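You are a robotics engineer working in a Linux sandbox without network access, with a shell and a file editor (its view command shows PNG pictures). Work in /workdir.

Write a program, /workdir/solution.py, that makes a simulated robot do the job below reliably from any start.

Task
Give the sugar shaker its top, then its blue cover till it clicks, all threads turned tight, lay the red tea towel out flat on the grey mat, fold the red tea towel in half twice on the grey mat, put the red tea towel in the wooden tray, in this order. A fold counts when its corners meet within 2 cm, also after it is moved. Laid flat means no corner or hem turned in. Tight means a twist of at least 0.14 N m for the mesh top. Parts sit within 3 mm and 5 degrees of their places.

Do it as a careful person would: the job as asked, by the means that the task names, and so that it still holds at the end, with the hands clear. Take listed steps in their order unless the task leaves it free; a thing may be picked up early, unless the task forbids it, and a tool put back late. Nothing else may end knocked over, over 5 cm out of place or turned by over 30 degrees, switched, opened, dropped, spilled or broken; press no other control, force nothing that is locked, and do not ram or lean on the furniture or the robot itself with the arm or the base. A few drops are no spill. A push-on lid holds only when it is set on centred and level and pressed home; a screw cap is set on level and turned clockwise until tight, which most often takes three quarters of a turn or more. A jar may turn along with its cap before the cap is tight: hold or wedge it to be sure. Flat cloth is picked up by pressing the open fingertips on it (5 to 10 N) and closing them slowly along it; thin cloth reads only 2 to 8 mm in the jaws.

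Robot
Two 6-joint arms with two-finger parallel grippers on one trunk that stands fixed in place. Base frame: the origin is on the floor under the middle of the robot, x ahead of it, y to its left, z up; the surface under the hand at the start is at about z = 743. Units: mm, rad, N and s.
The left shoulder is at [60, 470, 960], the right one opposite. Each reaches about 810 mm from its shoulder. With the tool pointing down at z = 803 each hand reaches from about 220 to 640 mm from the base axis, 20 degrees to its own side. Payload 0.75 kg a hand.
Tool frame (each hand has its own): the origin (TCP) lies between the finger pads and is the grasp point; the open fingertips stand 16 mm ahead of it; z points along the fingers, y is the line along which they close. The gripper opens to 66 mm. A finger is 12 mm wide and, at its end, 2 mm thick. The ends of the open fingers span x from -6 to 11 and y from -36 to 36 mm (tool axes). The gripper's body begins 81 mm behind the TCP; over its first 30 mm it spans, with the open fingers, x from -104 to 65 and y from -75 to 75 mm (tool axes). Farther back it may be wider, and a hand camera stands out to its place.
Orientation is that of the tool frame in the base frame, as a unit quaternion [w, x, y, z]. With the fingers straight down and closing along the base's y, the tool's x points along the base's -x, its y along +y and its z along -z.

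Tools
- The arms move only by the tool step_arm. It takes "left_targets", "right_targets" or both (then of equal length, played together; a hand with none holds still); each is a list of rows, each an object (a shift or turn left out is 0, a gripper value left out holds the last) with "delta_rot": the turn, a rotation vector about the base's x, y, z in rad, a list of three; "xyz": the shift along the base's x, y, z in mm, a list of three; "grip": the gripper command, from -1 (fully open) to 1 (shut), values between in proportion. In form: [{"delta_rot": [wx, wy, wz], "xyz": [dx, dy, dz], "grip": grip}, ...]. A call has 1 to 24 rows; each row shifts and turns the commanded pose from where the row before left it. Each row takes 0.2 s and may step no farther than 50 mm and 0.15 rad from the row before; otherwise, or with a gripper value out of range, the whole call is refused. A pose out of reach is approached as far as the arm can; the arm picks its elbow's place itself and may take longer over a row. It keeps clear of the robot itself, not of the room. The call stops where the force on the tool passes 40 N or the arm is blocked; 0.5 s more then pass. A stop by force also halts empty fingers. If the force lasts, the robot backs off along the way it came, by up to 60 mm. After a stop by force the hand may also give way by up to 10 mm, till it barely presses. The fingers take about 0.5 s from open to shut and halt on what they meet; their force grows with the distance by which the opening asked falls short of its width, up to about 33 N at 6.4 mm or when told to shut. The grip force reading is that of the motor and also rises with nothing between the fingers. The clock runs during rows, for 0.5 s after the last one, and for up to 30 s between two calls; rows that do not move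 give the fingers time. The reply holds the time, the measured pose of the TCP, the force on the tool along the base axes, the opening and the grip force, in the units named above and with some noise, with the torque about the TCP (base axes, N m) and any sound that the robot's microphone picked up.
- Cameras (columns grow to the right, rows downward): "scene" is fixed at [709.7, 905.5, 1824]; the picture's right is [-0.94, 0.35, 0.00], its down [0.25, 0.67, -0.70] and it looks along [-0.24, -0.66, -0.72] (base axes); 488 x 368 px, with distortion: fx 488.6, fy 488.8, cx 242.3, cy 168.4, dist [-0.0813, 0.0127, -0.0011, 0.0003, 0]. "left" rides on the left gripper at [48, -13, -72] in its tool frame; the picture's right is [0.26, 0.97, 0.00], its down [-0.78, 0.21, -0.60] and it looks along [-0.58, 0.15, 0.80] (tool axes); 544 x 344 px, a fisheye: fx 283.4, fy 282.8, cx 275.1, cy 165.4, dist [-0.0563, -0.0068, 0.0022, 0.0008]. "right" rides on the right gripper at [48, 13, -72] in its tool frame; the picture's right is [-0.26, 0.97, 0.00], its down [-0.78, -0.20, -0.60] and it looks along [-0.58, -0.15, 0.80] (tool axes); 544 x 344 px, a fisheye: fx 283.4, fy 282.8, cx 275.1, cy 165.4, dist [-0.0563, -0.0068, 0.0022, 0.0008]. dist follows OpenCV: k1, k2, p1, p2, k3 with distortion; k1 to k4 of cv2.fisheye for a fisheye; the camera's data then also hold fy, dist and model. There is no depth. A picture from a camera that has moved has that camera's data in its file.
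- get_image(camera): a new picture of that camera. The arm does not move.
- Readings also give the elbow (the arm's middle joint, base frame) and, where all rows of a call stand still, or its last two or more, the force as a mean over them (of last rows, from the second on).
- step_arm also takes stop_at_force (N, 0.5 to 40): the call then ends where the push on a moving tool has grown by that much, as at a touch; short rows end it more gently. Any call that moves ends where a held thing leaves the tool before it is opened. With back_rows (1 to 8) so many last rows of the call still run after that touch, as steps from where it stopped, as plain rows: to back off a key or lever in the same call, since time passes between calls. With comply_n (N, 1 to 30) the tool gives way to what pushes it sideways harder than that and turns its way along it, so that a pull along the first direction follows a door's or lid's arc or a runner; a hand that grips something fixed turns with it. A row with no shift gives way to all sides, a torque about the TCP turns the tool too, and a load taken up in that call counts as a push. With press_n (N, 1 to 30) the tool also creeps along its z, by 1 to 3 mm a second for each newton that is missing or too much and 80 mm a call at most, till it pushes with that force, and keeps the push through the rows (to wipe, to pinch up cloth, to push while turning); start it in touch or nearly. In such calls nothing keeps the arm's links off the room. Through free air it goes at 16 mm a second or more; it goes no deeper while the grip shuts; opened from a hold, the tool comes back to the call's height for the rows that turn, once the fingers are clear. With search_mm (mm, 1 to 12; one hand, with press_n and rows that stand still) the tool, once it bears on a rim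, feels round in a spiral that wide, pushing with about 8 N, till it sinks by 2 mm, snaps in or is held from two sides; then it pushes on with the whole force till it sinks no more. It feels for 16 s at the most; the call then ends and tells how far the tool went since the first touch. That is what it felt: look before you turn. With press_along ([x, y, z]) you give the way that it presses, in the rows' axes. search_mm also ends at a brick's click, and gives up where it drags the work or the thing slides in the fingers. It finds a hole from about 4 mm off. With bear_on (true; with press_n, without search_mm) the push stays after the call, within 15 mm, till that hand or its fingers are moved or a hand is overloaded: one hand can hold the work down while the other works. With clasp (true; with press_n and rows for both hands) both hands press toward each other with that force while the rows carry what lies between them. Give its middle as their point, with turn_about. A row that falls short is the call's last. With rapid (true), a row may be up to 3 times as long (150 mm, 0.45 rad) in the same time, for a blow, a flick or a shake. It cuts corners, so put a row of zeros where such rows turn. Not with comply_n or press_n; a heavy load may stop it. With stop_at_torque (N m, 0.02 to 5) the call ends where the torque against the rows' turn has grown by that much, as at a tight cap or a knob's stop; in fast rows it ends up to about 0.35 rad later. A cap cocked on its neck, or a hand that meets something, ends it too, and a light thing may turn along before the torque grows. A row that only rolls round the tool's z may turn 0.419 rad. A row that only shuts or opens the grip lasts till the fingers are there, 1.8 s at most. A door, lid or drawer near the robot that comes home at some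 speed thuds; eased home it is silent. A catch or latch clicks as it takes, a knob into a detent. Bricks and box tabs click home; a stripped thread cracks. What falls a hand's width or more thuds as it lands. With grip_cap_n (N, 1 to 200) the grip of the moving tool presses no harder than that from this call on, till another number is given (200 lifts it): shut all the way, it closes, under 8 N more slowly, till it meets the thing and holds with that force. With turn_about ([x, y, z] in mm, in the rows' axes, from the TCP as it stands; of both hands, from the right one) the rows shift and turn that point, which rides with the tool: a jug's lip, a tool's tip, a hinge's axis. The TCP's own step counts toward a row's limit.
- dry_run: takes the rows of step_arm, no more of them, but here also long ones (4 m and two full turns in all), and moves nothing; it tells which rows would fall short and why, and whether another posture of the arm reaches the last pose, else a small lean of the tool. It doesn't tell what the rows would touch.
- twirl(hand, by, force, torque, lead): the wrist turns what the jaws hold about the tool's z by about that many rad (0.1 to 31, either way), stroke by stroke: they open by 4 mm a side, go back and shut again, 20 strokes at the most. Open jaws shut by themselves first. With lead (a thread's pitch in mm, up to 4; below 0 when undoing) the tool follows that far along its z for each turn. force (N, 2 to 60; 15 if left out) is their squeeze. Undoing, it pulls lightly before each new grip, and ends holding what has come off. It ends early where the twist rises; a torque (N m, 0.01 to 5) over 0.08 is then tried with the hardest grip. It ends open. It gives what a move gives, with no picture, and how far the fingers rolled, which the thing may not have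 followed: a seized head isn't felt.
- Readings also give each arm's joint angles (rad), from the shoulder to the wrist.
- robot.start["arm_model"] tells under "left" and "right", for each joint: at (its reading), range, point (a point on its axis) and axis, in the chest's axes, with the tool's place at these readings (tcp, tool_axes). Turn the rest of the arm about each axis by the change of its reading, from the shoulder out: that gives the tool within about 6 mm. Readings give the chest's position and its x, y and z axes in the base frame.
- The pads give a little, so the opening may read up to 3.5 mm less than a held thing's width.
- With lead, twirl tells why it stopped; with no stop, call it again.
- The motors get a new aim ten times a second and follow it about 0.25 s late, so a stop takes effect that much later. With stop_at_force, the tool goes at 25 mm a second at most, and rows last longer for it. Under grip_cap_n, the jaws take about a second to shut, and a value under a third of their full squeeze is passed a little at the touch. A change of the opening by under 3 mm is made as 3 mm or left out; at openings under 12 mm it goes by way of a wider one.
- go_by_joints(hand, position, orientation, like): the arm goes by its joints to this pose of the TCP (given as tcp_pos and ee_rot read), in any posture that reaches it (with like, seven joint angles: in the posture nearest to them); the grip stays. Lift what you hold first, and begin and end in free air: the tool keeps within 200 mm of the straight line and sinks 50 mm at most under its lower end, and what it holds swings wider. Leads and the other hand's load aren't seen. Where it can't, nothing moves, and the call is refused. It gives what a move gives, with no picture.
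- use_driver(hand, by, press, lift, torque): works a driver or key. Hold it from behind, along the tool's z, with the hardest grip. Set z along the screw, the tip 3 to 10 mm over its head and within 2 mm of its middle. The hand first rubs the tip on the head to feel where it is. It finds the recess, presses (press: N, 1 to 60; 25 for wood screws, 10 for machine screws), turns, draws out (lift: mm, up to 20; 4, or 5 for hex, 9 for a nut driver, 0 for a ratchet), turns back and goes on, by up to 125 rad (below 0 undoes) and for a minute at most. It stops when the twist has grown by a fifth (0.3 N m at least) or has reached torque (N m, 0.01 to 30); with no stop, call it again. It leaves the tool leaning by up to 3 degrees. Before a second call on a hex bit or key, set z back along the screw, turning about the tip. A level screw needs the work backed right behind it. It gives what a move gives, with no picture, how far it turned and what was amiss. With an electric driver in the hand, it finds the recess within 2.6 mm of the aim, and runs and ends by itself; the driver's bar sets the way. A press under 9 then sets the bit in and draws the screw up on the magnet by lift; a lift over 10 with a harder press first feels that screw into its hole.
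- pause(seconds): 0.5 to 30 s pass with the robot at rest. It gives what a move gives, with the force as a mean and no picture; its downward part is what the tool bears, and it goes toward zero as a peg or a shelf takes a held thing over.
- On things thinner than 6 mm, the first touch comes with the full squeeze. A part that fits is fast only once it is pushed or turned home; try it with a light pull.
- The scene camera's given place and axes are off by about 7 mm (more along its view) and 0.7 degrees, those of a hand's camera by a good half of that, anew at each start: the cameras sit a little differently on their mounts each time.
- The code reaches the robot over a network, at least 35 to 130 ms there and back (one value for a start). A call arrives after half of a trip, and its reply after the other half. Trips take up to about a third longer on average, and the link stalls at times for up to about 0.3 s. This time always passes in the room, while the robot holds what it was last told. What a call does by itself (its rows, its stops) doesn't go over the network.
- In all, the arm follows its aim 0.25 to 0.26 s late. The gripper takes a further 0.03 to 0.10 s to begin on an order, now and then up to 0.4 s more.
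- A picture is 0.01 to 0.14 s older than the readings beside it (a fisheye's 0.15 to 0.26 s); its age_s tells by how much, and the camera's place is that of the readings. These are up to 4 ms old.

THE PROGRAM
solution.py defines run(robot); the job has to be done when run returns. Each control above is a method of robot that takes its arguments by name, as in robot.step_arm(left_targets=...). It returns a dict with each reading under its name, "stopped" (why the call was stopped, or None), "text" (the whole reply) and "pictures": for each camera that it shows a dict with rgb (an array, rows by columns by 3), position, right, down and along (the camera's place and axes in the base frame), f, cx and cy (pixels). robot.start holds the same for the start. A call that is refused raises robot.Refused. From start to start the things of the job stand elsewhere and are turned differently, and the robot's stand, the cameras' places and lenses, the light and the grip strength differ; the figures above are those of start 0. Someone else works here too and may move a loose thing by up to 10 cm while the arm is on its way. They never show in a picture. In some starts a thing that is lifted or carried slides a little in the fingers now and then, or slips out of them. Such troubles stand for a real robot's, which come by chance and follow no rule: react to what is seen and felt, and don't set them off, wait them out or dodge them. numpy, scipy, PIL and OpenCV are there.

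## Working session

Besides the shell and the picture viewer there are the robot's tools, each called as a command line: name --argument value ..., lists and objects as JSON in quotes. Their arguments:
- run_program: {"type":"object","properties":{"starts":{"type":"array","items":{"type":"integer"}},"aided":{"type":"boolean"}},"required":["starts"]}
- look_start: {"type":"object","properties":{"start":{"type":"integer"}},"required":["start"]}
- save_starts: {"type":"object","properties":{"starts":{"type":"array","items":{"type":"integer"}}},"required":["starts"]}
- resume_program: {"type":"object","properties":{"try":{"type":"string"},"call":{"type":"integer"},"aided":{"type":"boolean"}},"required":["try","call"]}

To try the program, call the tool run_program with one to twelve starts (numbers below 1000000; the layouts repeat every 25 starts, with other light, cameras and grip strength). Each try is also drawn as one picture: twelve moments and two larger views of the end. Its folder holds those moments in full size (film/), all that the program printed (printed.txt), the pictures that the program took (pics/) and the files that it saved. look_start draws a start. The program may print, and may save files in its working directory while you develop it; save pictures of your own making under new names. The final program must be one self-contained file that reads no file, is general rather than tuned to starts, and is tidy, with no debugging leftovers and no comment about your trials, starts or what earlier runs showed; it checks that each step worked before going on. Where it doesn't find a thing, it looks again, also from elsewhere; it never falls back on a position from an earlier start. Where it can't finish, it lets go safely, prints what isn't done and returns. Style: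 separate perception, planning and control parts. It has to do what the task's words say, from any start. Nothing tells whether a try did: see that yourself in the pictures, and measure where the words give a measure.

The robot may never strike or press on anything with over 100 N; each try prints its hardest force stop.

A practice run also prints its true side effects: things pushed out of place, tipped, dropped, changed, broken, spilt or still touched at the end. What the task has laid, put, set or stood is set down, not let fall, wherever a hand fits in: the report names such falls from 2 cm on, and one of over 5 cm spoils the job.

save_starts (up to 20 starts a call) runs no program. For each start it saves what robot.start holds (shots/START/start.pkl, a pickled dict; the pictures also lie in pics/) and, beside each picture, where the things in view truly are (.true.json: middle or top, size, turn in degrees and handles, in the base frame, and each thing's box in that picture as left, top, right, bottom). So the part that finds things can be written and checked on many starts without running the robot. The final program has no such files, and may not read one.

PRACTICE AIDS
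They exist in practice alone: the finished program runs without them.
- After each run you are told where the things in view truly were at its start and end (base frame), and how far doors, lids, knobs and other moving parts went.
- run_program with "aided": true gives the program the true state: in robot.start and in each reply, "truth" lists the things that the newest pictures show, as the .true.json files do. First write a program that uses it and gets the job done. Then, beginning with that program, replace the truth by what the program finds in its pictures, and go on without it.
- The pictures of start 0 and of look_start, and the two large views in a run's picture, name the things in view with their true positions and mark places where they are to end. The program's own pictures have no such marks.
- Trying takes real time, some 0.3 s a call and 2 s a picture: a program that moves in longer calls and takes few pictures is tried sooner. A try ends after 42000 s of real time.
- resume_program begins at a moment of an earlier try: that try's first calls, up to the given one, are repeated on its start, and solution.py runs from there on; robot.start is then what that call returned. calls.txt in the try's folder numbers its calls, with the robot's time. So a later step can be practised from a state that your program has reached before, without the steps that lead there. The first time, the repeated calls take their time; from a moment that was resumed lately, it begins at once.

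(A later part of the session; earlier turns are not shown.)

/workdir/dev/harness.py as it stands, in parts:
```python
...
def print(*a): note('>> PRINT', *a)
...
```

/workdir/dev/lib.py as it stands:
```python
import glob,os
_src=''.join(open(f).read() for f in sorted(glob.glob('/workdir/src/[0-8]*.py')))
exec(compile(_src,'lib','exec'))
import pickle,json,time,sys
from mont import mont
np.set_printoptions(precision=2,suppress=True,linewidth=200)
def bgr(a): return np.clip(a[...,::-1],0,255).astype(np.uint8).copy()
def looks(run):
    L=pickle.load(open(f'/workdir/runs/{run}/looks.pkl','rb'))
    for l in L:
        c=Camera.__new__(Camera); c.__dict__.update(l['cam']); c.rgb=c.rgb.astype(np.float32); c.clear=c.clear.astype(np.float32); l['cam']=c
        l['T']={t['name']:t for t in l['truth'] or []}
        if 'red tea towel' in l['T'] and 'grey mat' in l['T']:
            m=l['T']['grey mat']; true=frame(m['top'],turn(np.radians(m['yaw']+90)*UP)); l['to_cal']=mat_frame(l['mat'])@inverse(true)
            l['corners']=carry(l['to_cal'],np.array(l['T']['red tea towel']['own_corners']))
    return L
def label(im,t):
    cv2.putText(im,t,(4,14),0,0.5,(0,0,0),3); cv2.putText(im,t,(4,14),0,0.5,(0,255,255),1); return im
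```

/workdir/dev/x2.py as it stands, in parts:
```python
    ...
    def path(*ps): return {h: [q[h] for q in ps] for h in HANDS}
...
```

```bash
cd /workdir && cat src/50_control.py src/60_setup.py src/20_cloth_vision.py
```

```text
# ======================================================================================
# Control
# ======================================================================================

OPEN, SHUT = -1.0, 1.0
FULL_OPENING = 66.0
ROW_TIME = 0.2
PRESS_LEAD = 10.0


def grip_for(opening):
    return float(np.clip(1 - 2 * opening / FULL_OPENING, OPEN, SHUT))


def read_pose(reply, hand):
    w, x, y, z = reply[hand + "_ee_rot"]
    return frame(reply[hand + "_tcp_pos"], Rotation.from_quat([x, y, z, w]).as_matrix())


class Arm:
    """One arm: its true pose, and commands that make up for its joints' friction and sag."""

    def __init__(self, hand, calibration):
        self.hand, self.calibration, self.chain = hand, calibration, calibration.chains[hand]
        self.lead = np.zeros(6)
        self.joints = None
        self.hold = None

    def read(self, reply):
        self.joints = np.array(reply[self.hand + "_joint angles"])[Chain.JOINTS]
        self.reading = read_pose(reply, self.hand)
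        self.opening = reply[self.hand + "_grip_width"]
        self.force = np.array(reply[self.hand + "_wrist_force"])
        self.moment = np.array(reply[self.hand + "_moment"])

    @property
    def pose(self):
        return self.calibration.correction(self.hand, self.joints) @ self.reading

    @property
    def position(self):
        return self.pose[:3, 3]

    @property
    def tip(self):
        return carry(self.pose, TIP)

    def balls(self):
        """Centres and radii of balls that together enclose the arm."""
        joints = self.chain.links(self.joints + self.calibration.offsets[self.hand])[2]
        links = np.vstack([np.linspace(joints[1], joints[2], 7), np.linspace(joints[2], joints[4], 7)])
        return (np.vstack([links, carry(self.pose, HAND_BALLS[:, :3])]),
                np.r_[np.full(7, 65.0), np.full(7, 50.0), HAND_BALLS[:, 3]])

    def bearing(self, point):
        """The direction from this arm's shoulder to a point."""
        return heading(np.asarray(point)[:2] - self.chain.shoulder[:2])

    def distance(self, point):
        return length(np.asarray(point)[:2] - self.chain.shoulder[:2])

    def joints_for(self, goal):
        """Joint angles for a pose in the usual posture, and the miss in mm."""
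        waist = self.chain.home[0] + self.chain.axes[0, 2] * wrap(self.bearing(goal[:3, 3])
                                                                  - self.bearing(self.chain.points[4]))
        return self.chain.solve(goal, np.array([waist, 0.4, 1.5, 0.0, 1.1, 0.0]))

    def reaches(self, goal):
        joints, miss = self.joints_for(goal)
        return miss < 0.5 and joints[1] < 1.14 and joints[2] > 0.6 and abs(joints[5]) < 2.9

    def leaned(self, tip, axes):
        """The pose with the fingertips at a point, leaned outward from these axes as far as the reach asks."""
        hinge = np.cross(level_direction(self.bearing(tip)), UP)
        for lean in np.arange(0.0, 1.7, 0.05):
            pose = tip_pose(tip, turn(hinge * lean) @ axes[:3, :3])
            if self.reaches(pose):
                return pose
        raise Failure(f"a place is out of the {self.hand} arm's reach")

    def friction_and_sag(self, joints):
        radius = self.distance(self.chain.links(joints)[2][4])
        return (np.array([0.0025, 0.008 + 2.3e-5 * radius, 0.007, 0.0015, 0.003, 0.002]),
                np.array([0.0, 0.004 - 3.7e-5 * radius, -0.005, 0.0, 0.0, 0.0]))

    def rebase(self, push):
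        """Notes that the robot has set its commanded pose this far beyond the measured one."""
        command = self.chain.solve(shifted(self.chain.pose(self.joints), push), self.joints)[0]
        self.lead = command - self.joints - self.friction_and_sag(self.joints)[1]

    def rows(self, poses):
        """The shifts and turns, one for each pose, that take the tool through these true poses."""
        offsets = self.calibration.offsets[self.hand]
        joints, lead = self.joints, self.lead
        aim = self.chain.pose(joints + lead + self.friction_and_sag(joints)[1])
        steps = []
        for pose in poses:
            wanted = self.chain.solve(pose, joints + offsets)[0] - offsets
            friction, sag = self.friction_and_sag(wanted)
            lead = np.clip(lead + (wanted - joints) * np.maximum(friction / 0.002, 1.0), -friction, friction)
            command = self.chain.pose(wanted + lead + sag)
            steps.append(np.r_[command[:3, 3] - aim[:3, 3], turn_vector(command[:3, :3] @ aim[:3, :3].T)])
            joints, aim = wanted, command
        self.plan = (self.joints, joints, lead)
        return np.array(steps)

    def review(self):
        """Updates the joints' lead after the planned rows have run."""
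        before, wanted, lead = self.plan
        friction = self.friction_and_sag(wanted)[0]
        moved = self.joints - before
        sliding = (np.abs(moved) > 0.004) & (moved * lead > 0)
        self.lead = np.where(sliding, np.sign(lead) * friction,
                             np.clip(lead + wanted - self.joints, -friction, friction))


class Rig:
    """Both arms and the cameras, in true base coordinates."""

    def __init__(self, robot):
        self.robot, start = robot, robot.start
        chest = np.array(start["chest position"])
        chains = {hand: Chain(start["arm_model"][hand], chest) for hand in HANDS}
        seats = {hand: inverse(read_pose(start, hand)) @ Camera(start["pictures"][hand]).pose for hand in HANDS}
        self.calibration = Calibration(chains, seats)
        self.arms = {hand: Arm(hand, self.calibration) for hand in HANDS}
        self.steady = True
        self.sounds = []
        self.note(start)

    def note(self, reply):
        self.reply = reply
        self.sounds += [line for line in reply.get("text", "").splitlines() if line.startswith("heard")]
        for arm in self.arms.values():
            arm.read(reply)
        return reply

    def pause(self, seconds=0.5):
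        self.steady = True
        return self.note(self.robot.pause(seconds=seconds))

    def shot(self, name):
        """An uncorrected picture with the joint angles that go with it."""
        if not self.steady:
            self.pause()
        camera = Camera(self.robot.get_image(camera=name)["pictures"][name])
        if name == "scene":
            return name, camera, None
        camera.mask_fingers(camera.pose @ inverse(self.calibration.seat(name)), self.arms[name].opening)
        return name, camera, self.arms[name].joints

    def look(self, name, hide_arms=True):
        camera = self.calibration.corrected(*self.shot(name))
        for hand in HANDS:
            if hide_arms and hand != name:
                camera.mask_balls(*self.arms[hand].balls())
        return camera

    def send(self, rows, **options):
        """Plays rows (lists of dicts by hand) in as many calls as needed; ends at a stop."""
        count = len(next(iter(rows.values())))
        self.steady = False
        for first in range(0, count, 24):
            targets = {hand + "_targets": part[first:first + 24] for hand, part in rows.items()}
            reply = self.note(self.robot.step_arm(**targets, **options))
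            if reply["stopped"]:
                break
        for arm in (self.arms[hand] for hand in rows):
            if reply["stopped"]:
                arm.rebase(np.zeros(3))
            elif "press_n" in options:
                arm.rebase(PRESS_LEAD * unit(options.get("press_along", arm.reading[:3, 2])))
        return reply

    def move(self, goals, speed=200.0, grip=None, rest=0, **options):
        """Moves hands in straight lines to a pose each, or through equally long lists of poses."""
        routes = {hand: [self.arms[hand].pose] + (goal if isinstance(goal, list) else [goal])
                  for hand, goal in goals.items()}
        poses = {hand: [] for hand in routes}
        for leg in range(1, len(next(iter(routes.values())))):
            gaps = np.array([pose_gap(route[leg - 1], route[leg]) for route in routes.values()]).max(0)
            count = max(1, int(np.ceil(max(gaps[0] / (speed * ROW_TIME), gaps[1] / min(0.13, speed / 600)) - 0.1)))
            for hand, route in routes.items():
                poses[hand] += [blend(route[leg - 1], route[leg], (k + 1) / count) for k in range(count)]
        steps = {hand: self.arms[hand].rows(part) for hand, part in poses.items()}
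        sizes = np.max([np.maximum(length(part[:, :3]) / 49.0, length(part[:, 3:]) / 0.147)
                        for part in steps.values()], axis=0)
        rows = {hand: [] for hand in steps}
        for hand, part in steps.items():
            for step, pieces in zip(part, np.maximum(np.ceil(sizes), 1).astype(int)):
                rows[hand] += [{"xyz": (step[:3] / pieces).tolist(), "delta_rot": (step[3:] / pieces).tolist()}] * pieces
            rows[hand] += [{"xyz": [0.0, 0.0, 0.0]}] * rest
            if grip is not None:
                rows[hand] = [dict(row, grip=grip) for row in rows[hand]]
        reply = self.send(rows, **options)
        for hand in routes:
            if not reply["stopped"] and "press_n" not in options:
                self.arms[hand].review()
        self.steady = rest >= 2 and not reply["stopped"]
        return reply

    def settle(self, goals, tolerance=1.5, speed=200.0, grip=None):
        """Moves hands to poses and corrects what is left of the way; gives the largest miss in mm."""
        for attempt in range(4):
            self.move(goals, speed=speed if attempt == 0 else 50.0, grip=grip, rest=2)
            gaps = {hand: pose_gap(self.arms[hand].pose, goal[-1] if isinstance(goal, list) else goal)
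                    for hand, goal in goals.items()}
            misses = {hand: max(gap[0], 100 * gap[1]) for hand, gap in gaps.items()}
            goals = {hand: goal[-1] if isinstance(goal, list) else goal
                     for hand, goal in goals.items() if misses[hand] > tolerance}
            if not goals:
                break
        return max(misses.values())

    def roll(self, hand, angle, step=0.4, **options):
        """Turns a tool about its own axis; positive is clockwise as the hand sees it."""
        count = max(1, int(np.ceil(abs(angle) / step)))
        row = {"delta_rot": (self.arms[hand].reading[:3, 2] * angle / count).tolist()}
        return self.send({hand: [row] * count}, **options)

    def untangle(self, hand, pose):
        """Takes an arm in free air to a pose by its joints, which restores the usual posture."""
        arm = self.arms[hand]
        x, y, z, w = Rotation.from_matrix(pose[:3, :3]).as_quat()
        like = np.insert(arm.joints_for(pose)[0], 2, 0.0)
        self.note(self.robot.go_by_joints(hand=hand, position=pose[:3, 3].tolist(), orientation=[w, x, y, z],
                                          like=like.tolist()))
        self.steady = False
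        arm.rebase(np.zeros(3))

    def hold_still(self, hands, grips, **options):
        """Rows without a shift, one for each grip value (None keeps the grip)."""
        rows = [{"xyz": [0.0, 0.0, 0.0]} if grip is None else {"grip": grip} for grip in grips]
        return self.send({hand: rows for hand in hands}, **options)

# ======================================================================================
# Planning: getting ready
# ======================================================================================

TRAVEL_Z = 960.0
CAMERA_LEAN = 0.64


def rest_pose(hand):
    return tool_pose([340.0, SIDE[hand] * 600.0, 1020.0], SIDE[hand] * 0.3)


def viewing_pose(rig, hand, eye, target, azimuth):
    """The tool pose that puts its camera at the eye, aimed at the target, with the fingers toward the azimuth."""
    along = unit(np.asarray(target, float) - eye)
    right = unit(np.cross(level_direction(azimuth), along))
    camera = frame(eye, np.array([right, np.cross(along, right), along]).T)
    return camera @ inverse(rig.calibration.seats[hand])


def facing(hand, tip, lean, inward=np.pi / 2):
    """A pose in which the hand points from its own side toward the other hand's."""
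    return tip_pose(tip, tool_pose(np.zeros(3), -SIDE[hand] * inward, lean))


def nearest_hand(rig, point):
    return min(HANDS, key=lambda hand: rig.arms[hand].distance(point))


def overlooking(rig, hand, target, height, swing=0.0, ahead=0.3):
    """A pose for a picture of a place on the table; the camera aims past it by a share of its height."""
    arm = rig.arms[hand]
    azimuth = arm.bearing(target) + swing
    target = at_height(target, MAT_Z)
    for setback in (0.35, 0.6, 0.9, 1.3):
        eye = target + height * (UP - setback * level_direction(azimuth))
        pose = viewing_pose(rig, hand, eye, target + ahead * height * level_direction(azimuth), azimuth)
        if arm.reaches(pose):
            break
    return pose


def look_down(rig, targets, height, swing=0.0, ahead=0.3):
    """Pictures from above of one place for each hand."""
    rig.move({hand: overlooking(rig, hand, target, height, swing, ahead) for hand, target in targets.items()},
             grip=OPEN, rest=3)
    return [rig.look(hand) for hand in targets]


def rise(rig, hands, z=TRAVEL_Z - 40):
    """Lifts hands to a height, drawing them back where the reach asks, and unwinds their wrists."""
    lifts = {}
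    for hand in hands:
        arm = rig.arms[hand]
        lift = shifted(arm.pose, UP * max(z - arm.position[2], 0))
        while arm.chain.solve(lift, arm.joints)[1] > 0.5 and arm.distance(lift[:3, 3]) > 500:
            lift = shifted(lift, -15 * level_direction(arm.bearing(lift[:3, 3])))
        lifts[hand] = lift
    if any(pose_gap(lifts[hand], rig.arms[hand].pose)[0] > 5 for hand in hands):
        rig.move(lifts, speed=200.0)
    for hand in hands:
        if abs(rig.arms[hand].joints[5]) > 1.6 and abs(rig.arms[hand].joints[3]) < 0.8:
            rig.roll(hand, -rig.arms[hand].joints[5])


def retire(rig, hands):
    """Lifts hands and takes them out to their sides, in the usual posture."""
    hands = [hand for hand in hands if pose_gap(rig.arms[hand].pose, rest_pose(hand))[0] > 25]
    if hands:
        rise(rig, hands)
        rig.move({hand: rest_pose(hand) for hand in hands}, speed=240.0)
    for hand in hands:
        if abs(rig.arms[hand].joints[3]) > 1.5 or pose_gap(rig.arms[hand].pose, rest_pose(hand))[1] > 0.3:
            rig.untangle(hand, rest_pose(hand))


def calibrate(rig):
    """Finds the mat and calibrates the arms and cameras on it."""
    calibration = rig.calibration
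    retire(rig, HANDS)
    shots = [rig.shot("scene")]
    calibration.mat = find_mat([shots[0][1]])
    if calibration.mat is None:
        rig.move({hand: tool_pose([330.0, SIDE[hand] * 260.0, 1080.0], -SIDE[hand] * 1.1) for hand in HANDS}, rest=2)
        calibration.mat = find_mat([rig.shot(hand)[1] for hand in HANDS])
    if calibration.mat is None:
        raise Failure("the grey mat was not found")
    centre = at_height(calibration.mat, MAT_Z)
    stations = [(0, 330, 330, 0.0), (-170, 290, 250, 0.5), (-220, 170, 330, 0.0), (-150, 170, 210, -0.5),
                (-70, 210, 320, -0.6), (-40, 240, 200, 0.0), (20, 300, 250, 0.4)]
    for x, y, z, twist in stations:
        goals = {}
        for hand in HANDS:
            eye = centre + [x, SIDE[hand] * (y + 20), z]
            target = centre + [0.2 * x, 0.2 * SIDE[hand] * y, 0]
            goals[hand] = viewing_pose(rig, hand, eye, target, heading(target - eye) + SIDE[hand] * twist)
        rig.move(goals, speed=240.0, rest=3)
        shots += [rig.shot(hand) for hand in HANDS]
    agreeing = np.array(calibration.fit(shots))
    if min(np.median(agreeing[1::2]), np.median(agreeing[2::2])) < 20:
        raise Failure("the hand cameras could not be calibrated on the mat")


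# ======================================================================================
# Perception: the towel
# ======================================================================================

def redness(camera):
    """How far each pixel's hue lies toward the towel's red; about 0 for the table, the mat and the wood."""
    red, green, blue = np.log(cv2.GaussianBlur(camera.rgb, (0, 0), 0.7) + 10.0).transpose(2, 0, 1)
    hue = red + blue - 2 * green
    plain = (np.abs(hue) < 0.09) & (green > np.log(80.0))
    hue = hue - (np.median(hue[plain]) if plain.any() else 0.0)
    return np.where((red > green + 0.05) & (red > np.log(45.0)), hue, 0.0).astype(np.float32)


Corner = collections.namedtuple("Corner", "tip inward bluntness")


class ClothMap:
    """The towel's footprint; nearer cameras count far more."""

    STEP = 1.5

    def __init__(self, cameras, z=MAT_Z + 2):
        self.grid = Grid(TABLE_AREA, self.STEP)
        points = np.dstack([self.grid.xy, np.full(self.grid.xy.shape[:2], z)])
        votes = np.zeros(points.shape[:2])
        for camera in cameras:
            pixels, nearness = camera.project(points), (200 / length(points - camera.position)) ** 6
            valid, hue = camera.sees(pixels), sample(redness(camera), pixels)
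            red = cv2.morphologyEx((hue > 0.1).astype(np.uint8), cv2.MORPH_OPEN, disc(1)) & valid
            cloth = cv2.morphologyEx(red, cv2.MORPH_CLOSE, disc(7))
            votes += cv2.erode(valid.astype(np.uint8), disc(3)) * nearness * (2.0 * cloth - 1)
        contours = cv2.findContours((votes > 0).astype(np.uint8), cv2.RETR_EXTERNAL, cv2.CHAIN_APPROX_NONE)[0]
        if not contours:
            raise Failure("the red towel is not in sight")
        contour = max(contours, key=cv2.contourArea)
        self.mask = cv2.drawContours(np.zeros(votes.shape, np.uint8), [contour], 0, 1, -1)
        beside_bare = cv2.dilate((votes < 0).astype(np.uint8), disc(2))[contour[:, 0, 1], contour[:, 0, 0]] > 0
        self.outline = self.grid.place(contour[beside_bare, 0])
        self.area = self.mask.sum() * self.STEP ** 2
        self.depths = cv2.distanceTransform(self.mask, cv2.DIST_L2, 5) * self.STEP

    @property
    def centre(self):
        return self.grid.xy[self.mask > 0].mean(0)

    def depth(self, points):
        """How far inside the footprint these points lie."""
        return sample(self.depths, self.grid.cell(points))

    def dent(self, place, size):
        """How far the outline reaches into a rectangle at the most."""
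        inside = np.abs((self.outline - place[:2, 3]) @ place[:2, :2])
        return np.min(size / 2 - inside, axis=1).max()

    def corner(self, near, inward, within=70.0):
        """The outline's tip near a point, the direction that halves it, and its gap to where its hems would meet."""
        close = self.outline[length(self.outline - near[:2]) < within]
        if len(close) < 20:
            raise Failure("a corner of the towel is not where it was expected")
        inward, bluntness = unit(inward[:2]), within
        for _ in range(3):
            reach = close @ inward
            tip = close[reach < reach.min() + 2].mean(0)
            offsets = self.outline - tip
            ring, side = np.abs(length(offsets) - 50) < 25, offsets @ [-inward[1], inward[0]]
            hems = [offsets[ring & (sign * side > 0)].astype(np.float32) for sign in (1, -1)]
            if min(map(len, hems)) < 10:
                break
            lines = np.array([cv2.fitLine(hem, cv2.DIST_HUBER, 0, 0.01, 0.01).reshape(2, 2) for hem in hems])
            along = lines[:, 0] * np.sign(np.sum(lines[:, 0] * lines[:, 1], 1))[:, None]
            normals = along[:, ::-1] * [1, -1]
            meeting = np.linalg.lstsq(normals, np.sum(normals * lines[:, 1], 1), rcond=None)[0]
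            inward, bluntness = unit(along.sum(0) + 0.01 * inward), length(offsets - meeting).min()
        return Corner(tip, inward, bluntness)

    def corners(self):
        """The four corners, by end (1 is far from the robot, -1 near) and by the hand on whose side they lie."""
        box = cv2.boxPoints(cv2.minAreaRect(self.grid.xy[self.mask > 0].astype(np.float32)))
        corners = {}
        for end, hand in itertools.product((1, -1), HANDS):
            index = np.argmax((box - box.mean(0)) @ [end / np.ptp(box[:, 0]), SIDE[hand] / np.ptp(box[:, 1])])
            sides = unit(box[[index - 1, index - 3]] - box[index])
            corners[end, hand] = self.corner(box[index], sides.sum(0), 90.0)
        return corners


def fit_rectangle(corners, size):
    """The frame of the rectangle of this size that fits four corners best, and how far each lies off its place."""
    tips = np.array([at_height(corner.tip, MAT_Z) for corner in corners.values()])
    ideal = np.array([[end * size[0] / 2, SIDE[hand] * size[1] / 2, 0.0] for end, hand in corners])
    place = frame(tips.mean(0), turn(np.arctan2(np.cross(ideal, tips)[:, 2].sum(), np.sum(ideal * tips)) * UP))
    return place, dict(zip(corners, length(carry(place, ideal) - tips)))


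def side_lengths(corners):
    """Of four corners: the lengths of the two sides that lead away from the robot, and of the two others."""
    return (np.array([length(corners[1, hand].tip - corners[-1, hand].tip) for hand in HANDS]),
            np.array([length(corners[end, "left"].tip - corners[end, "right"].tip) for end in (1, -1)]))


def stripes_along(camera, start, end, inward):
    """The share of the pattern's contrast, in a band inside a hem, that stays the same along that hem."""
    shade, best = np.log(camera.rgb[..., 1] + 10), 0.0
    for slant in np.linspace(-12, 12, 7):
        line = np.linspace(start - slant * inward, end + slant * inward, 60)
        band = line[:, None] + np.arange(8.0, 66.0, 2.0)[:, None] * inward
        pixels = camera.project(np.dstack([band, np.full(band.shape[:2], MAT_Z + 5)]))
        values, valid = sample(shade, pixels), camera.sees(pixels)
        if valid.mean() > 0.5:
            values = (values - values[valid].mean()) * valid
            best = max(best, np.var(values.mean(0)) / (np.var(values) + 1e-9) / valid.mean())
    return best


def lowest_tip(camera, grip):
    """A guess at the lowest point of the towel that hangs from the grip and its width just above, or None."""
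    step, across = 1.5, unit(np.cross(grip - camera.position, UP))
    drop, side = np.meshgrid(np.arange(0.0, grip[2] - MAT_Z, step), np.arange(-180.0, 180.0, step), indexing="ij")
    points = grip + side[..., None] * across - drop[..., None] * UP
    pixels = camera.project(points)
    valid = camera.sees(pixels)
    red = cv2.morphologyEx((valid & (sample(redness(camera), pixels) > 0.1)).astype(np.uint8), cv2.MORPH_OPEN,
                           np.ones((3, 1), np.uint8))
    _, labels, stats, _ = cv2.connectedComponentsWithStats(cv2.morphologyEx(red, cv2.MORPH_CLOSE, disc(5)))
    towel = (labels > 0) & (stats[labels, cv2.CC_STAT_AREA] > 400)
    if not towel.any():
        return None
    rows, columns = np.nonzero(towel)
    row, column = rows.max(), int(np.median(columns[rows >= rows.max() - 1]))
    if row + 5 > len(valid) or not valid[row:row + 5, max(column - 4, 0):column + 5].all():
        return None
    _, parts = cv2.connectedComponents(towel[max(row - 17, 0):row + 1].astype(np.uint8))
    own = parts[-1][towel[row]][0]
    return points[row, column], step * np.sum(parts[0] == own)


def meeting_point(eyes, guesses):
    """The point nearest to the lines of sight from the eyes through the guesses, as low as the lowest line passes."""
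    eyes, guesses = np.array(eyes), np.array(guesses)
    rays, distances = unit(guesses - eyes), length(guesses - eyes)
    weights = (np.eye(3) - 0.999 * rays[:, :, None] * rays[:, None]) / distances[:, None, None] ** 2
    point = np.linalg.solve(weights.sum(0), np.einsum("nij,nj->i", weights, guesses))
    return at_height(point, np.min(eyes[:, 2] + rays[:, 2] * length(point - eyes)))


def sheet_heading(headings, widths):
    """The heading of an upright sheet that looks this wide along these headings."""
    candidates = np.radians(np.arange(0.0, 180.0, 3.0))
    shown = np.abs(np.sin(np.array(headings) - candidates[:, None]))
    return candidates[np.argmax(shown @ widths / length(shown))]


# ======================================================================================
# Perception: the tray
# ======================================================================================

def spot_tray(cameras, step):
    """The frame of the middle of the tray's floor, with x along its length, or None."""
    grid = Grid(TABLE_AREA, step)
    votes = np.zeros(grid.xy.shape[:2])
    for camera in cameras:
        colours, valid = grid.view(camera, TRAY_RIM_Z)
        red, green, blue = np.log((colours + 5) / table_white(camera)).transpose(2, 0, 1)
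        wood = (green - blue > 0.15) & (red - green > 0.05) & (red - green < 1.5 * (green - blue)) & (red > -1.5)
        votes += valid * (2.0 * wood - 1)
    votes = np.clip(votes, -1, 1)
    x, y, angle, score = best_rectangle(grid, votes, -votes, TRAY_SIZE, 15.0, np.radians(np.arange(-44, 45, 2)))
    return frame([x, y, TRAY_FLOOR_Z], turn(angle * UP)) if score > 0.4 else None
```

```bash
cd /workdir && cat dev/b.sh dev/g.sh dev/sh2.py dev/tops.py dev/build.sh; ls runs | tail -30; ls runs/041_start0
```

```text
#!/bin/bash
# brief log: b.sh run starts...
r=$1; shift
for s in "$@"; do echo "== $s"; /workdir/dev/g.sh ${r}_start$s '>>|STOP' 600 | grep -vE "note\(|lay_diagonal|flaps|put_towel_down|FAILED" | sed -E 's/>> //; s/< //; s/catch_lowest_corner/catch/; s/aim .*lean \[[^]]*\] //; s/tip\[[^]]*\] //g; s/TRUE \[\[.*\]\] \[/[/; s/step_arm .*STOP:stopped in row [0-9]+/STOP/; s/PRINT Setback: /!! /; s/, /,/g; s/^\[([0-9]+) [0-9]+s\]/\1/' | cut -c1-${W:-130}; done
#!/bin/bash
# g.sh run pattern
cd /workdir; grep -E "${2:->>|closed|capped|Error|STOP|reach|FAIL}" runs/$1/log.txt | sed 's/np.float64//g; s/array//g; s/\.0\b//g' | cut -c1-${3:-260}
from lib import *
# sh2.py cols scale run:idx,idx ... 
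ims=[]
for a in sys.argv[3:]:
    run,sel=a.split(':'); L=looks(run); idx=[]
    for t in sel.split(','):
        if t.lstrip('-').isdigit(): idx.append(int(t)%len(L))
        elif '..' in t: idx+=list(range(int(t.split('..')[0]),min(int(t.split('..')[1])+1,len(L))))
        else: idx+=[i for i,l in enumerate(L) if l['tag']==t]
    for i in idx:
        l=L[i]; im=bgr(l['cam'].rgb)
        if 'corners' in l:
            for k,u in enumerate(l['cam'].project(l['corners'])):
                if abs(u).max()<2000: cv2.circle(im,tuple(u.round().astype(int)),2,(0,255,0),-1); cv2.putText(im,str(k),tuple(u.round().astype(int)+3),0,0.4,(0,255,0),1)
        ims.append(label(im,f"{run[-7:]} {i} {l['name']} {l['tag']} {l['opening'].get(l['name'],'')}"))
mont(ims,'/workdir/view/a.png',int(sys.argv[1]),float(sys.argv[2]))
from lib import *
# tops.py cols mm_per_px run:k,k  (k-th survey)
def top(group,step,area=None,z=745):
    m=group[0]['mat']; g=Grid(area or (m[0]-200,m[0]+180,m[1]-260,m[1]+270),step); best=np.zeros(g.xy.shape[:2]); im=np.zeros(g.xy.shape[:2]+(3,))
    for l in group:
        a,v=g.view(l['cam'],z); w=v/length(np.dstack([g.xy,np.full(best.shape,z)])-l['cam'].position)
        im[w>best]=a[w>best]; best=np.maximum(best,w)
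    im=bgr(im*1.15)
    if 'corners' in group[-1]:
        for k,u in enumerate(g.cell(group[-1]['corners'])): cv2.circle(im,tuple(u.round().astype(int)),2,(0,255,0),-1); cv2.putText(im,str(k),tuple(u.round().astype(int)+3),0,0.45,(0,255,0),1)
    return im
def groups(L,tag):
    out=[]; prev=-9
    for i,l in enumerate(L):
        if l['tag']==tag:
            if i==prev+1 and len(out[-1])<4: out[-1].append(l)
            else: out.append([l])
            prev=i
    return out
def runs(pat): return [p.split('/')[-1] for p in sorted(glob.glob('/workdir/runs/'+pat),key=lambda p:int(p.split('start')[-1]))]
if __name__=='__main__':
  ims=[]
  for a in sys.argv[3:]:
    pat,sel,tag=(a.split(':')+['',''])[:3]
    for run in runs(pat):
        G=groups(looks(run),tag or 'survey')
        for k in (map(int,sel.split(',')) if sel else range(len(G))):
            if -len(G)<=k<len(G): ims.append(label(top(G[k],float(sys.argv[2])),f'{run} {tag} {k}'))
  mont(ims,'/workdir/view/a.png',int(sys.argv[1]),1.0)
#!/bin/bash
cd /workdir
if [ -z "$1" ]; then cat src/*.py > solution.py; else cat src/[0-8]*.py dev/harness.py $(for n in "$@"; do echo dev/$n.py; done) > solution.py; fi
python3 dev/names.py && date
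039_start3
039_start4
039_start5
039_start6
039_start7
039_start8
040_start0
040_start1
040_start10
040_start13
040_start19
040_start2
040_start3
040_start4
040_start5
040_start6
040_start7
040_start8
041_start0
041_start1
041_start11
041_start13
041_start14
041_start2
041_start3
041_start4
041_start5
041_start6
041_start7
041_start8
cal.pkl
calls.txt
film
film.png
log.txt
looks.pkl
pics
printed.txt
solution.py
```

```bash
cd /workdir/dev && ./b.sh 041 0 11 6 | grep -A30 -E "FLAT|^==" | grep -vE "catch|pinch" | head -90; python3 sh2.py 4 0.75 041_start0:ridge,crease,hang 041_start11:ridge,crease,hang
```

```text
== 0
117 SURVEY miss 7 dent 6 [5,2,6,0] [[276,269],[403,410]] [272,407,276,413] top 755 open 0.98 spread 496.7
117 FLAT
134 SURVEY  [2,3,1,5] [[133,137],[406,393]] [3,409,2,407] top 765 open 0.5 spread 409
134 STRIP
151 take_strip_middle r:w3.5 c1@192[3,380,2,383] top 778 open 0.46 spread 382.9
153   carried r:w3.5 c1@199 [10,38,21,19] top 982 open 0.07 spread 38
157   carried r:w3.5 c1@187 [14,32,8,20] top 781 open 0.26 spread 32.2
165 SURVEY  [3,8,11,4] [[205,210],[139,122]] [14,33,8,21] top 772 open 0.27 spread 33.2
165 PACKET
180 take_crease r:w8.2 c1@172[14,34,14,21] top 779 open 0.25 spread 33.6
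183   carried r:w8.2 c2@180 [145,56,89,99] top 987 open 0.13 spread 173.3
187   carried r:w8.2 c2@173 [90,39,93,39] top 792 open 0.26 spread 97.6
196 SURVEY  [4,5,90,90] [[239,211],[88,170]] [87,39,95,39] top 788 open 0.27 spread 97.3
196 !! the folded towel does not lie square
292 SURVEY miss 12 dent 17 [2,1,1,3] [[267,265],[395,409]] [271,412,266,396] top 758 open 0.93 spread 488.1
== 11
117 SURVEY miss 6 dent 6 [7,3,7,2] [[269,279],[406,408]] [279,408,273,411] top 754 open 0.99 spread 495.2
117 FLAT
134 SURVEY  [3,3,7,4] [[130,141],[410,395]] [2,411,3,414] top 752 open 0.51 spread 414
134 STRIP
152 take_strip_middle r:w3.5 c2@200[2,384,2,387] top 775 open 0.47 spread 387
154   carried r:w3.5 c2@204 [12,33,21,6] top 984 open 0.06 spread 33
158   carried r:w3.5 c1@188 [16,28,8,9] top 776 open 0.25 spread 28
166 SURVEY  [7,6,6,16] [[203,189],[131,142]] [16,28,7,9] top 775 open 0.26 spread 28.1
166 PACKET
180 take_crease r:w4.2 c1@170[17,28,6,8] top 768 open 0.24 spread 28.2
183   carried r:w3.3 c2@183 [18,46,34,15] top 985 open 0.06 spread 46.4
187   carried r:w3.3 c2@183 [18,38,40,15] top 847 open 0.12 spread 40.1
196 SURVEY  [2,3,90,2] [[215,214],[131,143]] [2,26,38,13] top 769 open 0.27 spread 37.5
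196 TRAY
211 take_crease r:w3.3 c2@166[2,29,36,30] top 789 open 0.25 spread 35.5
214   carried r:w3.1 c2@179 [14,35,47,62] top 994 open 0.07 spread 61.9
217   carried r:w3.1 c2@176 [5,22,42,59] top 790 open 0.26 spread 59.5
226 SURVEY  [0,6,90,1] [[211,234],[133,144]] [5,23,43,59] top 771 open 0.28 spread 59.2
226 !! the folded towel does not lie square
241    . STOP (right hand): the held thing left the tool; the commanded pose is now the measured one
242 !! the fingers closed without the towel
== 6
116 SURVEY miss 29 dent 24 [4,1,6,3] [[231,267],[386,408]] [268,389,199,410] top 764 open 0.91 spread 474.1
137 SURVEY miss 4 dent 5 [7,1,4,5] [[278,279],[413,405]] [280,416,282,406] top 752 open 0.99 spread 499.8
137 FLAT
154 SURVEY  [5,2,13,4] [[133,143],[413,398]] [6,415,4,414] top 755 open 0.51 spread 416.1
154 STRIP
178 !! the fingers did not get both layers of the folded towel
```

View /workdir/view/a.png

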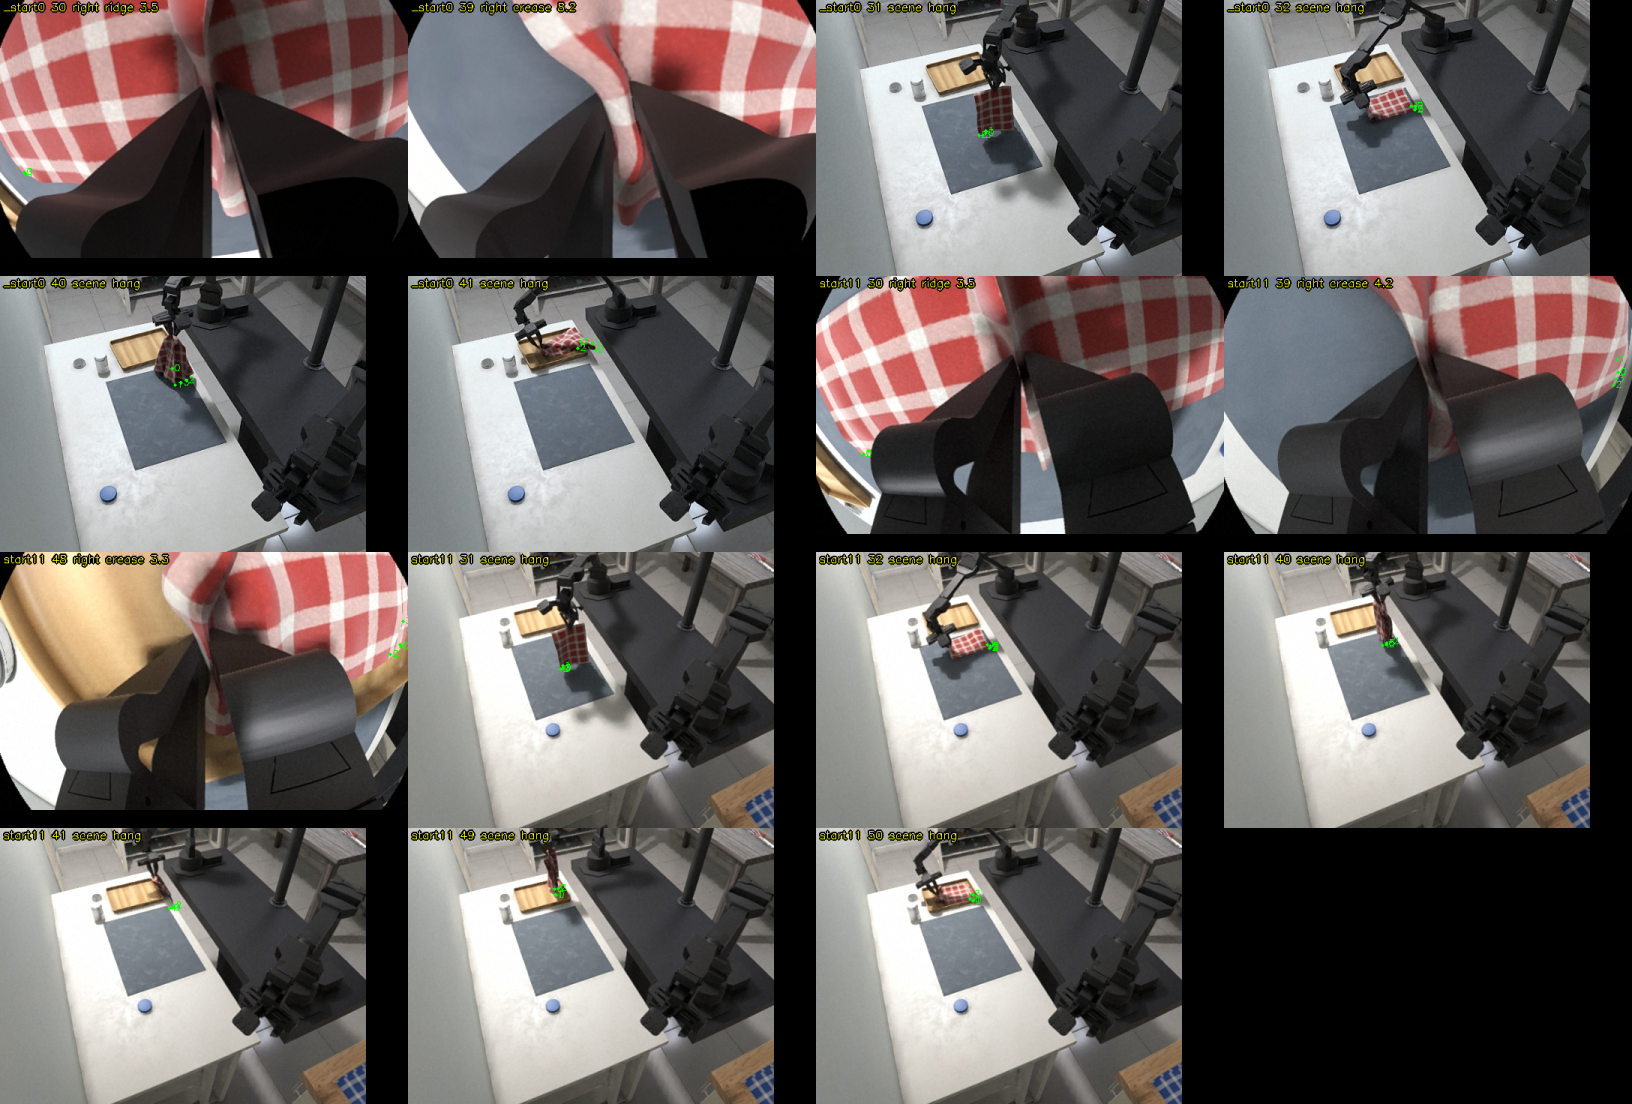

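```bash
cd /workdir && for r in runs/040_start* runs/041_start*; do grep -E ">> (SURVEY  |< take_strip|  carried|< take_crease)" $r/log.txt | sed -E 's/np.float64//g; s/\.0\b//g; s/>> //; s/, /,/g; s/tip\[[^]]*\] //' | sed -E 's/SURVEY .*TRUE/S/; s/ top / t/; s/ open / o/; s/ spread.*//' | cut -c1-170 | sed "s|^|${r#runs/04} |" | sed 's/_start/\//'; done | head -70; python3 - <<'E'
import pickle,sys
sys.path.insert(0,'/workdir/dev')
L=pickle.load(open('/workdir/runs/041_start11/looks.pkl','rb'))
print([t for t in L[34]['truth'] if 'towel' in t['name']])
E
```

```text
0/19 [178 278s] < take_strip_middle r:w6.8 c0@173TRUE [[425,-149,746],[424,-150,744],[413,206,744],[418,196,745]] [2,357,11,346] t781 o0.43 pairs [ 2. 11.]
0/8 [152 256s] < take_strip_middle r:w3.6 c3@199TRUE [[429,-228,746],[432,-229,748],[433,160,746],[429,157,744]] [4,390,5,386] t775 o0.48 pairs [4. 5.]
1/0 [134 227s] S [[444,-237,744],[446,-238,746],[442,170,746],[442,169,744]] [3,409,2,407] t765 o0.5
1/0 [151 252s] < take_strip_middle r:w3.5 c1@192TRUE [[407,-224,744],[409,-222,745],[431,156,746],[432,157,744]] [3,380,2,383] t778 o0.46
1/0 [153 255s]   carried r:w3.5 c1@199 TRUE [[415,-38,758],[412,-38,768],[446,-22,773],[431,-28,760]] [10,38,21,19] t982 o0.07
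1/0 [157 264s]   carried r:w3.5 c1@187 TRUE [[276,-167,745],[288,-174,744],[285,-142,746],[278,-147,744]] [14,32,8,20] t781 o0.26
1/0 [165 274s] S [[287,-165,745],[299,-173,744],[296,-140,746],[289,-144,744]] [14,33,8,21] t772 o0.27
1/0 [180 294s] < take_crease r:w8.2 c1@172TRUE [[286,-154,745],[297,-162,744],[303,-129,745],[290,-133,744]] [14,34,14,21] t779 o0.25
1/0 [183 298s]   carried r:w8.2 c2@180 TRUE [[320,-278,744],[354,-140,775],[315,-117,808],[314,-179,744]] [145,56,89,99] t987 o0.13
1/0 [187 307s]   carried r:w8.2 c2@173 TRUE [[196,-411,720],[264,-429,776],[287,-405,755],[203,-443,741]] [90,39,93,39] t792 o0.26
1/0 [196 318s] S [[198,-411,725],[268,-430,773],[291,-404,753],[205,-444,745]] [87,39,95,39] t788 o0.27
1/1 [236 384s] S [[414,-181,744],[450,-178,744],[442,231,746],[440,229,744]] [36,410,3,411] t762 o0.5
1/1 [259 434s] < take_strip_middle FAILED the fingers did not get both layers of the folded towel
1/11 [134 216s] S [[447,-246,744],[446,-245,746],[455,165,745],[453,167,744]] [2,411,3,414] t752 o0.51
1/11 [152 246s] < take_strip_middle r:w3.5 c2@200TRUE [[436,-235,744],[435,-234,746],[444,149,745],[443,151,744]] [2,384,2,387] t775 o0.47
1/11 [154 249s]   carried r:w3.5 c2@204 TRUE [[434,-38,761],[429,-47,767],[449,-22,774],[435,-33,763]] [12,33,21,6] t984 o0.06
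1/11 [158 257s]   carried r:w3.5 c1@188 TRUE [[287,-159,744],[295,-173,744],[294,-145,745],[288,-150,744]] [16,28,8,9] t776 o0.25
1/11 [166 266s] S [[295,-162,744],[303,-176,744],[301,-148,745],[296,-153,744]] [16,28,7,9] t775 o0.26
1/11 [180 284s] < take_crease r:w4.2 c1@170TRUE [[288,-157,744],[296,-172,744],[293,-144,745],[289,-149,744]] [17,28,6,8] t768 o0.24
1/11 [183 288s]   carried r:w3.3 c2@183 TRUE [[350,-157,778],[365,-166,772],[327,-150,794],[344,-170,773]] [18,46,34,15] t985 o0.06
1/11 [187 295s]   carried r:w3.3 c2@183 TRUE [[219,-359,665],[237,-363,665],[214,-348,690],[216,-372,658]] [18,38,40,15] t847 o0.12
1/11 [196 309s] S [[297,-374,748],[297,-374,746],[319,-360,748],[291,-385,748]] [2,26,38,13] t769 o0.27
1/11 [211 326s] < take_crease r:w3.3 c2@166TRUE [[288,-374,748],[288,-375,746],[316,-377,751],[293,-404,749]] [2,29,36,30] t789 o0.25
1/11 [214 330s]   carried r:w3.1 c2@179 TRUE [[348,-381,781],[349,-394,776],[326,-404,801],[337,-442,777]] [14,35,47,62] t994 o0.07
1/11 [217 337s]   carried r:w3.1 c2@176 TRUE [[308,-352,750],[307,-357,748],[317,-376,750],[291,-409,751]] [5,22,42,59] t790 o0.26
1/11 [226 347s] S [[311,-354,750],[310,-359,748],[322,-378,750],[295,-411,751]] [5,23,43,59] t771 o0.28
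1/13 [183 292s] S [[490,-297,744],[489,-295,747],[496,117,746],[491,115,744]] [4,413,6,413] t754 o0.51
1/13 [207 336s] < take_strip_middle FAILED the fingers did not get both layers of the folded towel
1/14 [263 440s] S [[439,-247,745],[435,-247,744],[442,167,747],[443,165,747]] [4,415,2,413] t757 o0.51
1/14 [286 479s] < take_strip_middle FAILED the fingers did not get both layers of the folded towel
1/4 [133 223s] S [[440,-243,744],[441,-242,745],[441,170,753],[437,170,744]] [2,413,10,414] t753 o0.51
1/4 [150 257s] < take_strip_middle r:w9.5 c1@189TRUE [[423,-227,744],[426,-219,746],[417,157,754],[417,161,744]] [9,377,11,389] t774 o0.46
1/4 [152 260s]   carried r:w9.5 c1@188 TRUE [[394,-100,744],[410,-51,778],[417,-32,766],[373,11,744]] [62,24,66,114] t981 o0.12
1/4 [156 268s]   carried r:w8.6 c1@143 TRUE [[321,-200,744],[328,-187,748],[271,-174,744],[227,-153,741]] [15,59,49,105] t795 o0.25
1/4 [164 277s] S [[326,-202,744],[334,-186,750],[278,-174,744],[234,-153,741]] [19,58,49,104] t793 o0.26
1/4 [279 464s] S [[438,168,744],[398,131,744],[440,-241,744],[442,-242,750]] [54,375,6,411] t760 o0.51
1/6 [154 256s] S [[444,-240,744],[445,-242,750],[441,172,746],[438,173,744]] [6,415,4,414] t755 o0.51
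1/6 [178 302s] < take_strip_middle FAILED the fingers did not get both layers of the folded towel
1/7 [198 330s] S [[448,-243,744],[443,-241,761],[447,171,745],[441,173,744]] [18,413,6,417] t761 o0.51
1/7 [216 356s] < take_strip_middle r:w3.3 c1@201TRUE [[438,-232,744],[433,-229,762],[438,159,745],[432,161,744]] [19,389,6,394] t775 o0.48
1/7 [218 359s]   carried r:w3.3 c1@207 TRUE [[421,-39,762],[420,-53,769],[437,-25,770],[425,-31,763]] [16,33,16,9] t987 o0.09
1/7 [222 368s]   carried r:w3.3 c1@135 TRUE [[279,-189,745],[350,-161,744],[285,-157,744],[277,-177,744]] [76,65,22,12] t792 o0.25
1/7 [230 377s] S [[285,-191,745],[357,-162,744],[291,-159,744],[284,-178,744]] [77,66,20,13] t778 o0.27
1/7 [244 395s] < take_crease r:w3.9 c1@119TRUE [[286,-189,745],[358,-161,744],[302,-145,744],[285,-176,744]] [77,58,34,13] t779 o0.25
1/7 [247 400s]   carried r:w3.6 c2@177 TRUE [[344,-139,776],[348,-147,779],[277,-157,815],[326,-147,775]] [9,80,64,20] t990 o0.08
1/7 [251 408s]   carried r:w3.6 c2@171 TRUE [[290,-391,748],[300,-388,746],[337,-357,775],[288,-392,749]] [11,56,65,2] t797 o0.27
1/7 [260 420s] S [[295,-391,748],[305,-387,746],[343,-357,775],[293,-392,749]] [11,56,66,2] t775 o0.29
[{'name': 'red tea towel', 'centre': [397.0, -212.0, 749.0], 'corners': [[291.0, -154.0, 744.0], [301.0, -286.0, 775.0], [503.0, -274.0, 760.0], [500.0, -139.0, 746.0]], 'top_z': 775.0, 'own_corners': [[290.0, -163.0, 744.0], [298.0, -177.0, 744.0], [296.0, -149.0, 745.0], [291.0, -154.0, 744.0]], 'lies_open': 0.26}, {'name': 'tea towel', 'centre': [68.0, 948.0, 913.0], 'corners': [[-42.0, 1112.0, 912.0], [-46.0, 781.0, 911.0], [185.0, 786.0, 911.0], [186.0, 1114.0, 911.0]], 'top_z': 926.0, 'own_corners': [[-46.0, 781.0, 911.0], [-41.0, 783.0, 913.0], [-42.0, 790.0, 914.0], [-42.0, 794.0, 916.0]],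 'lies_open': 0.26}]
```

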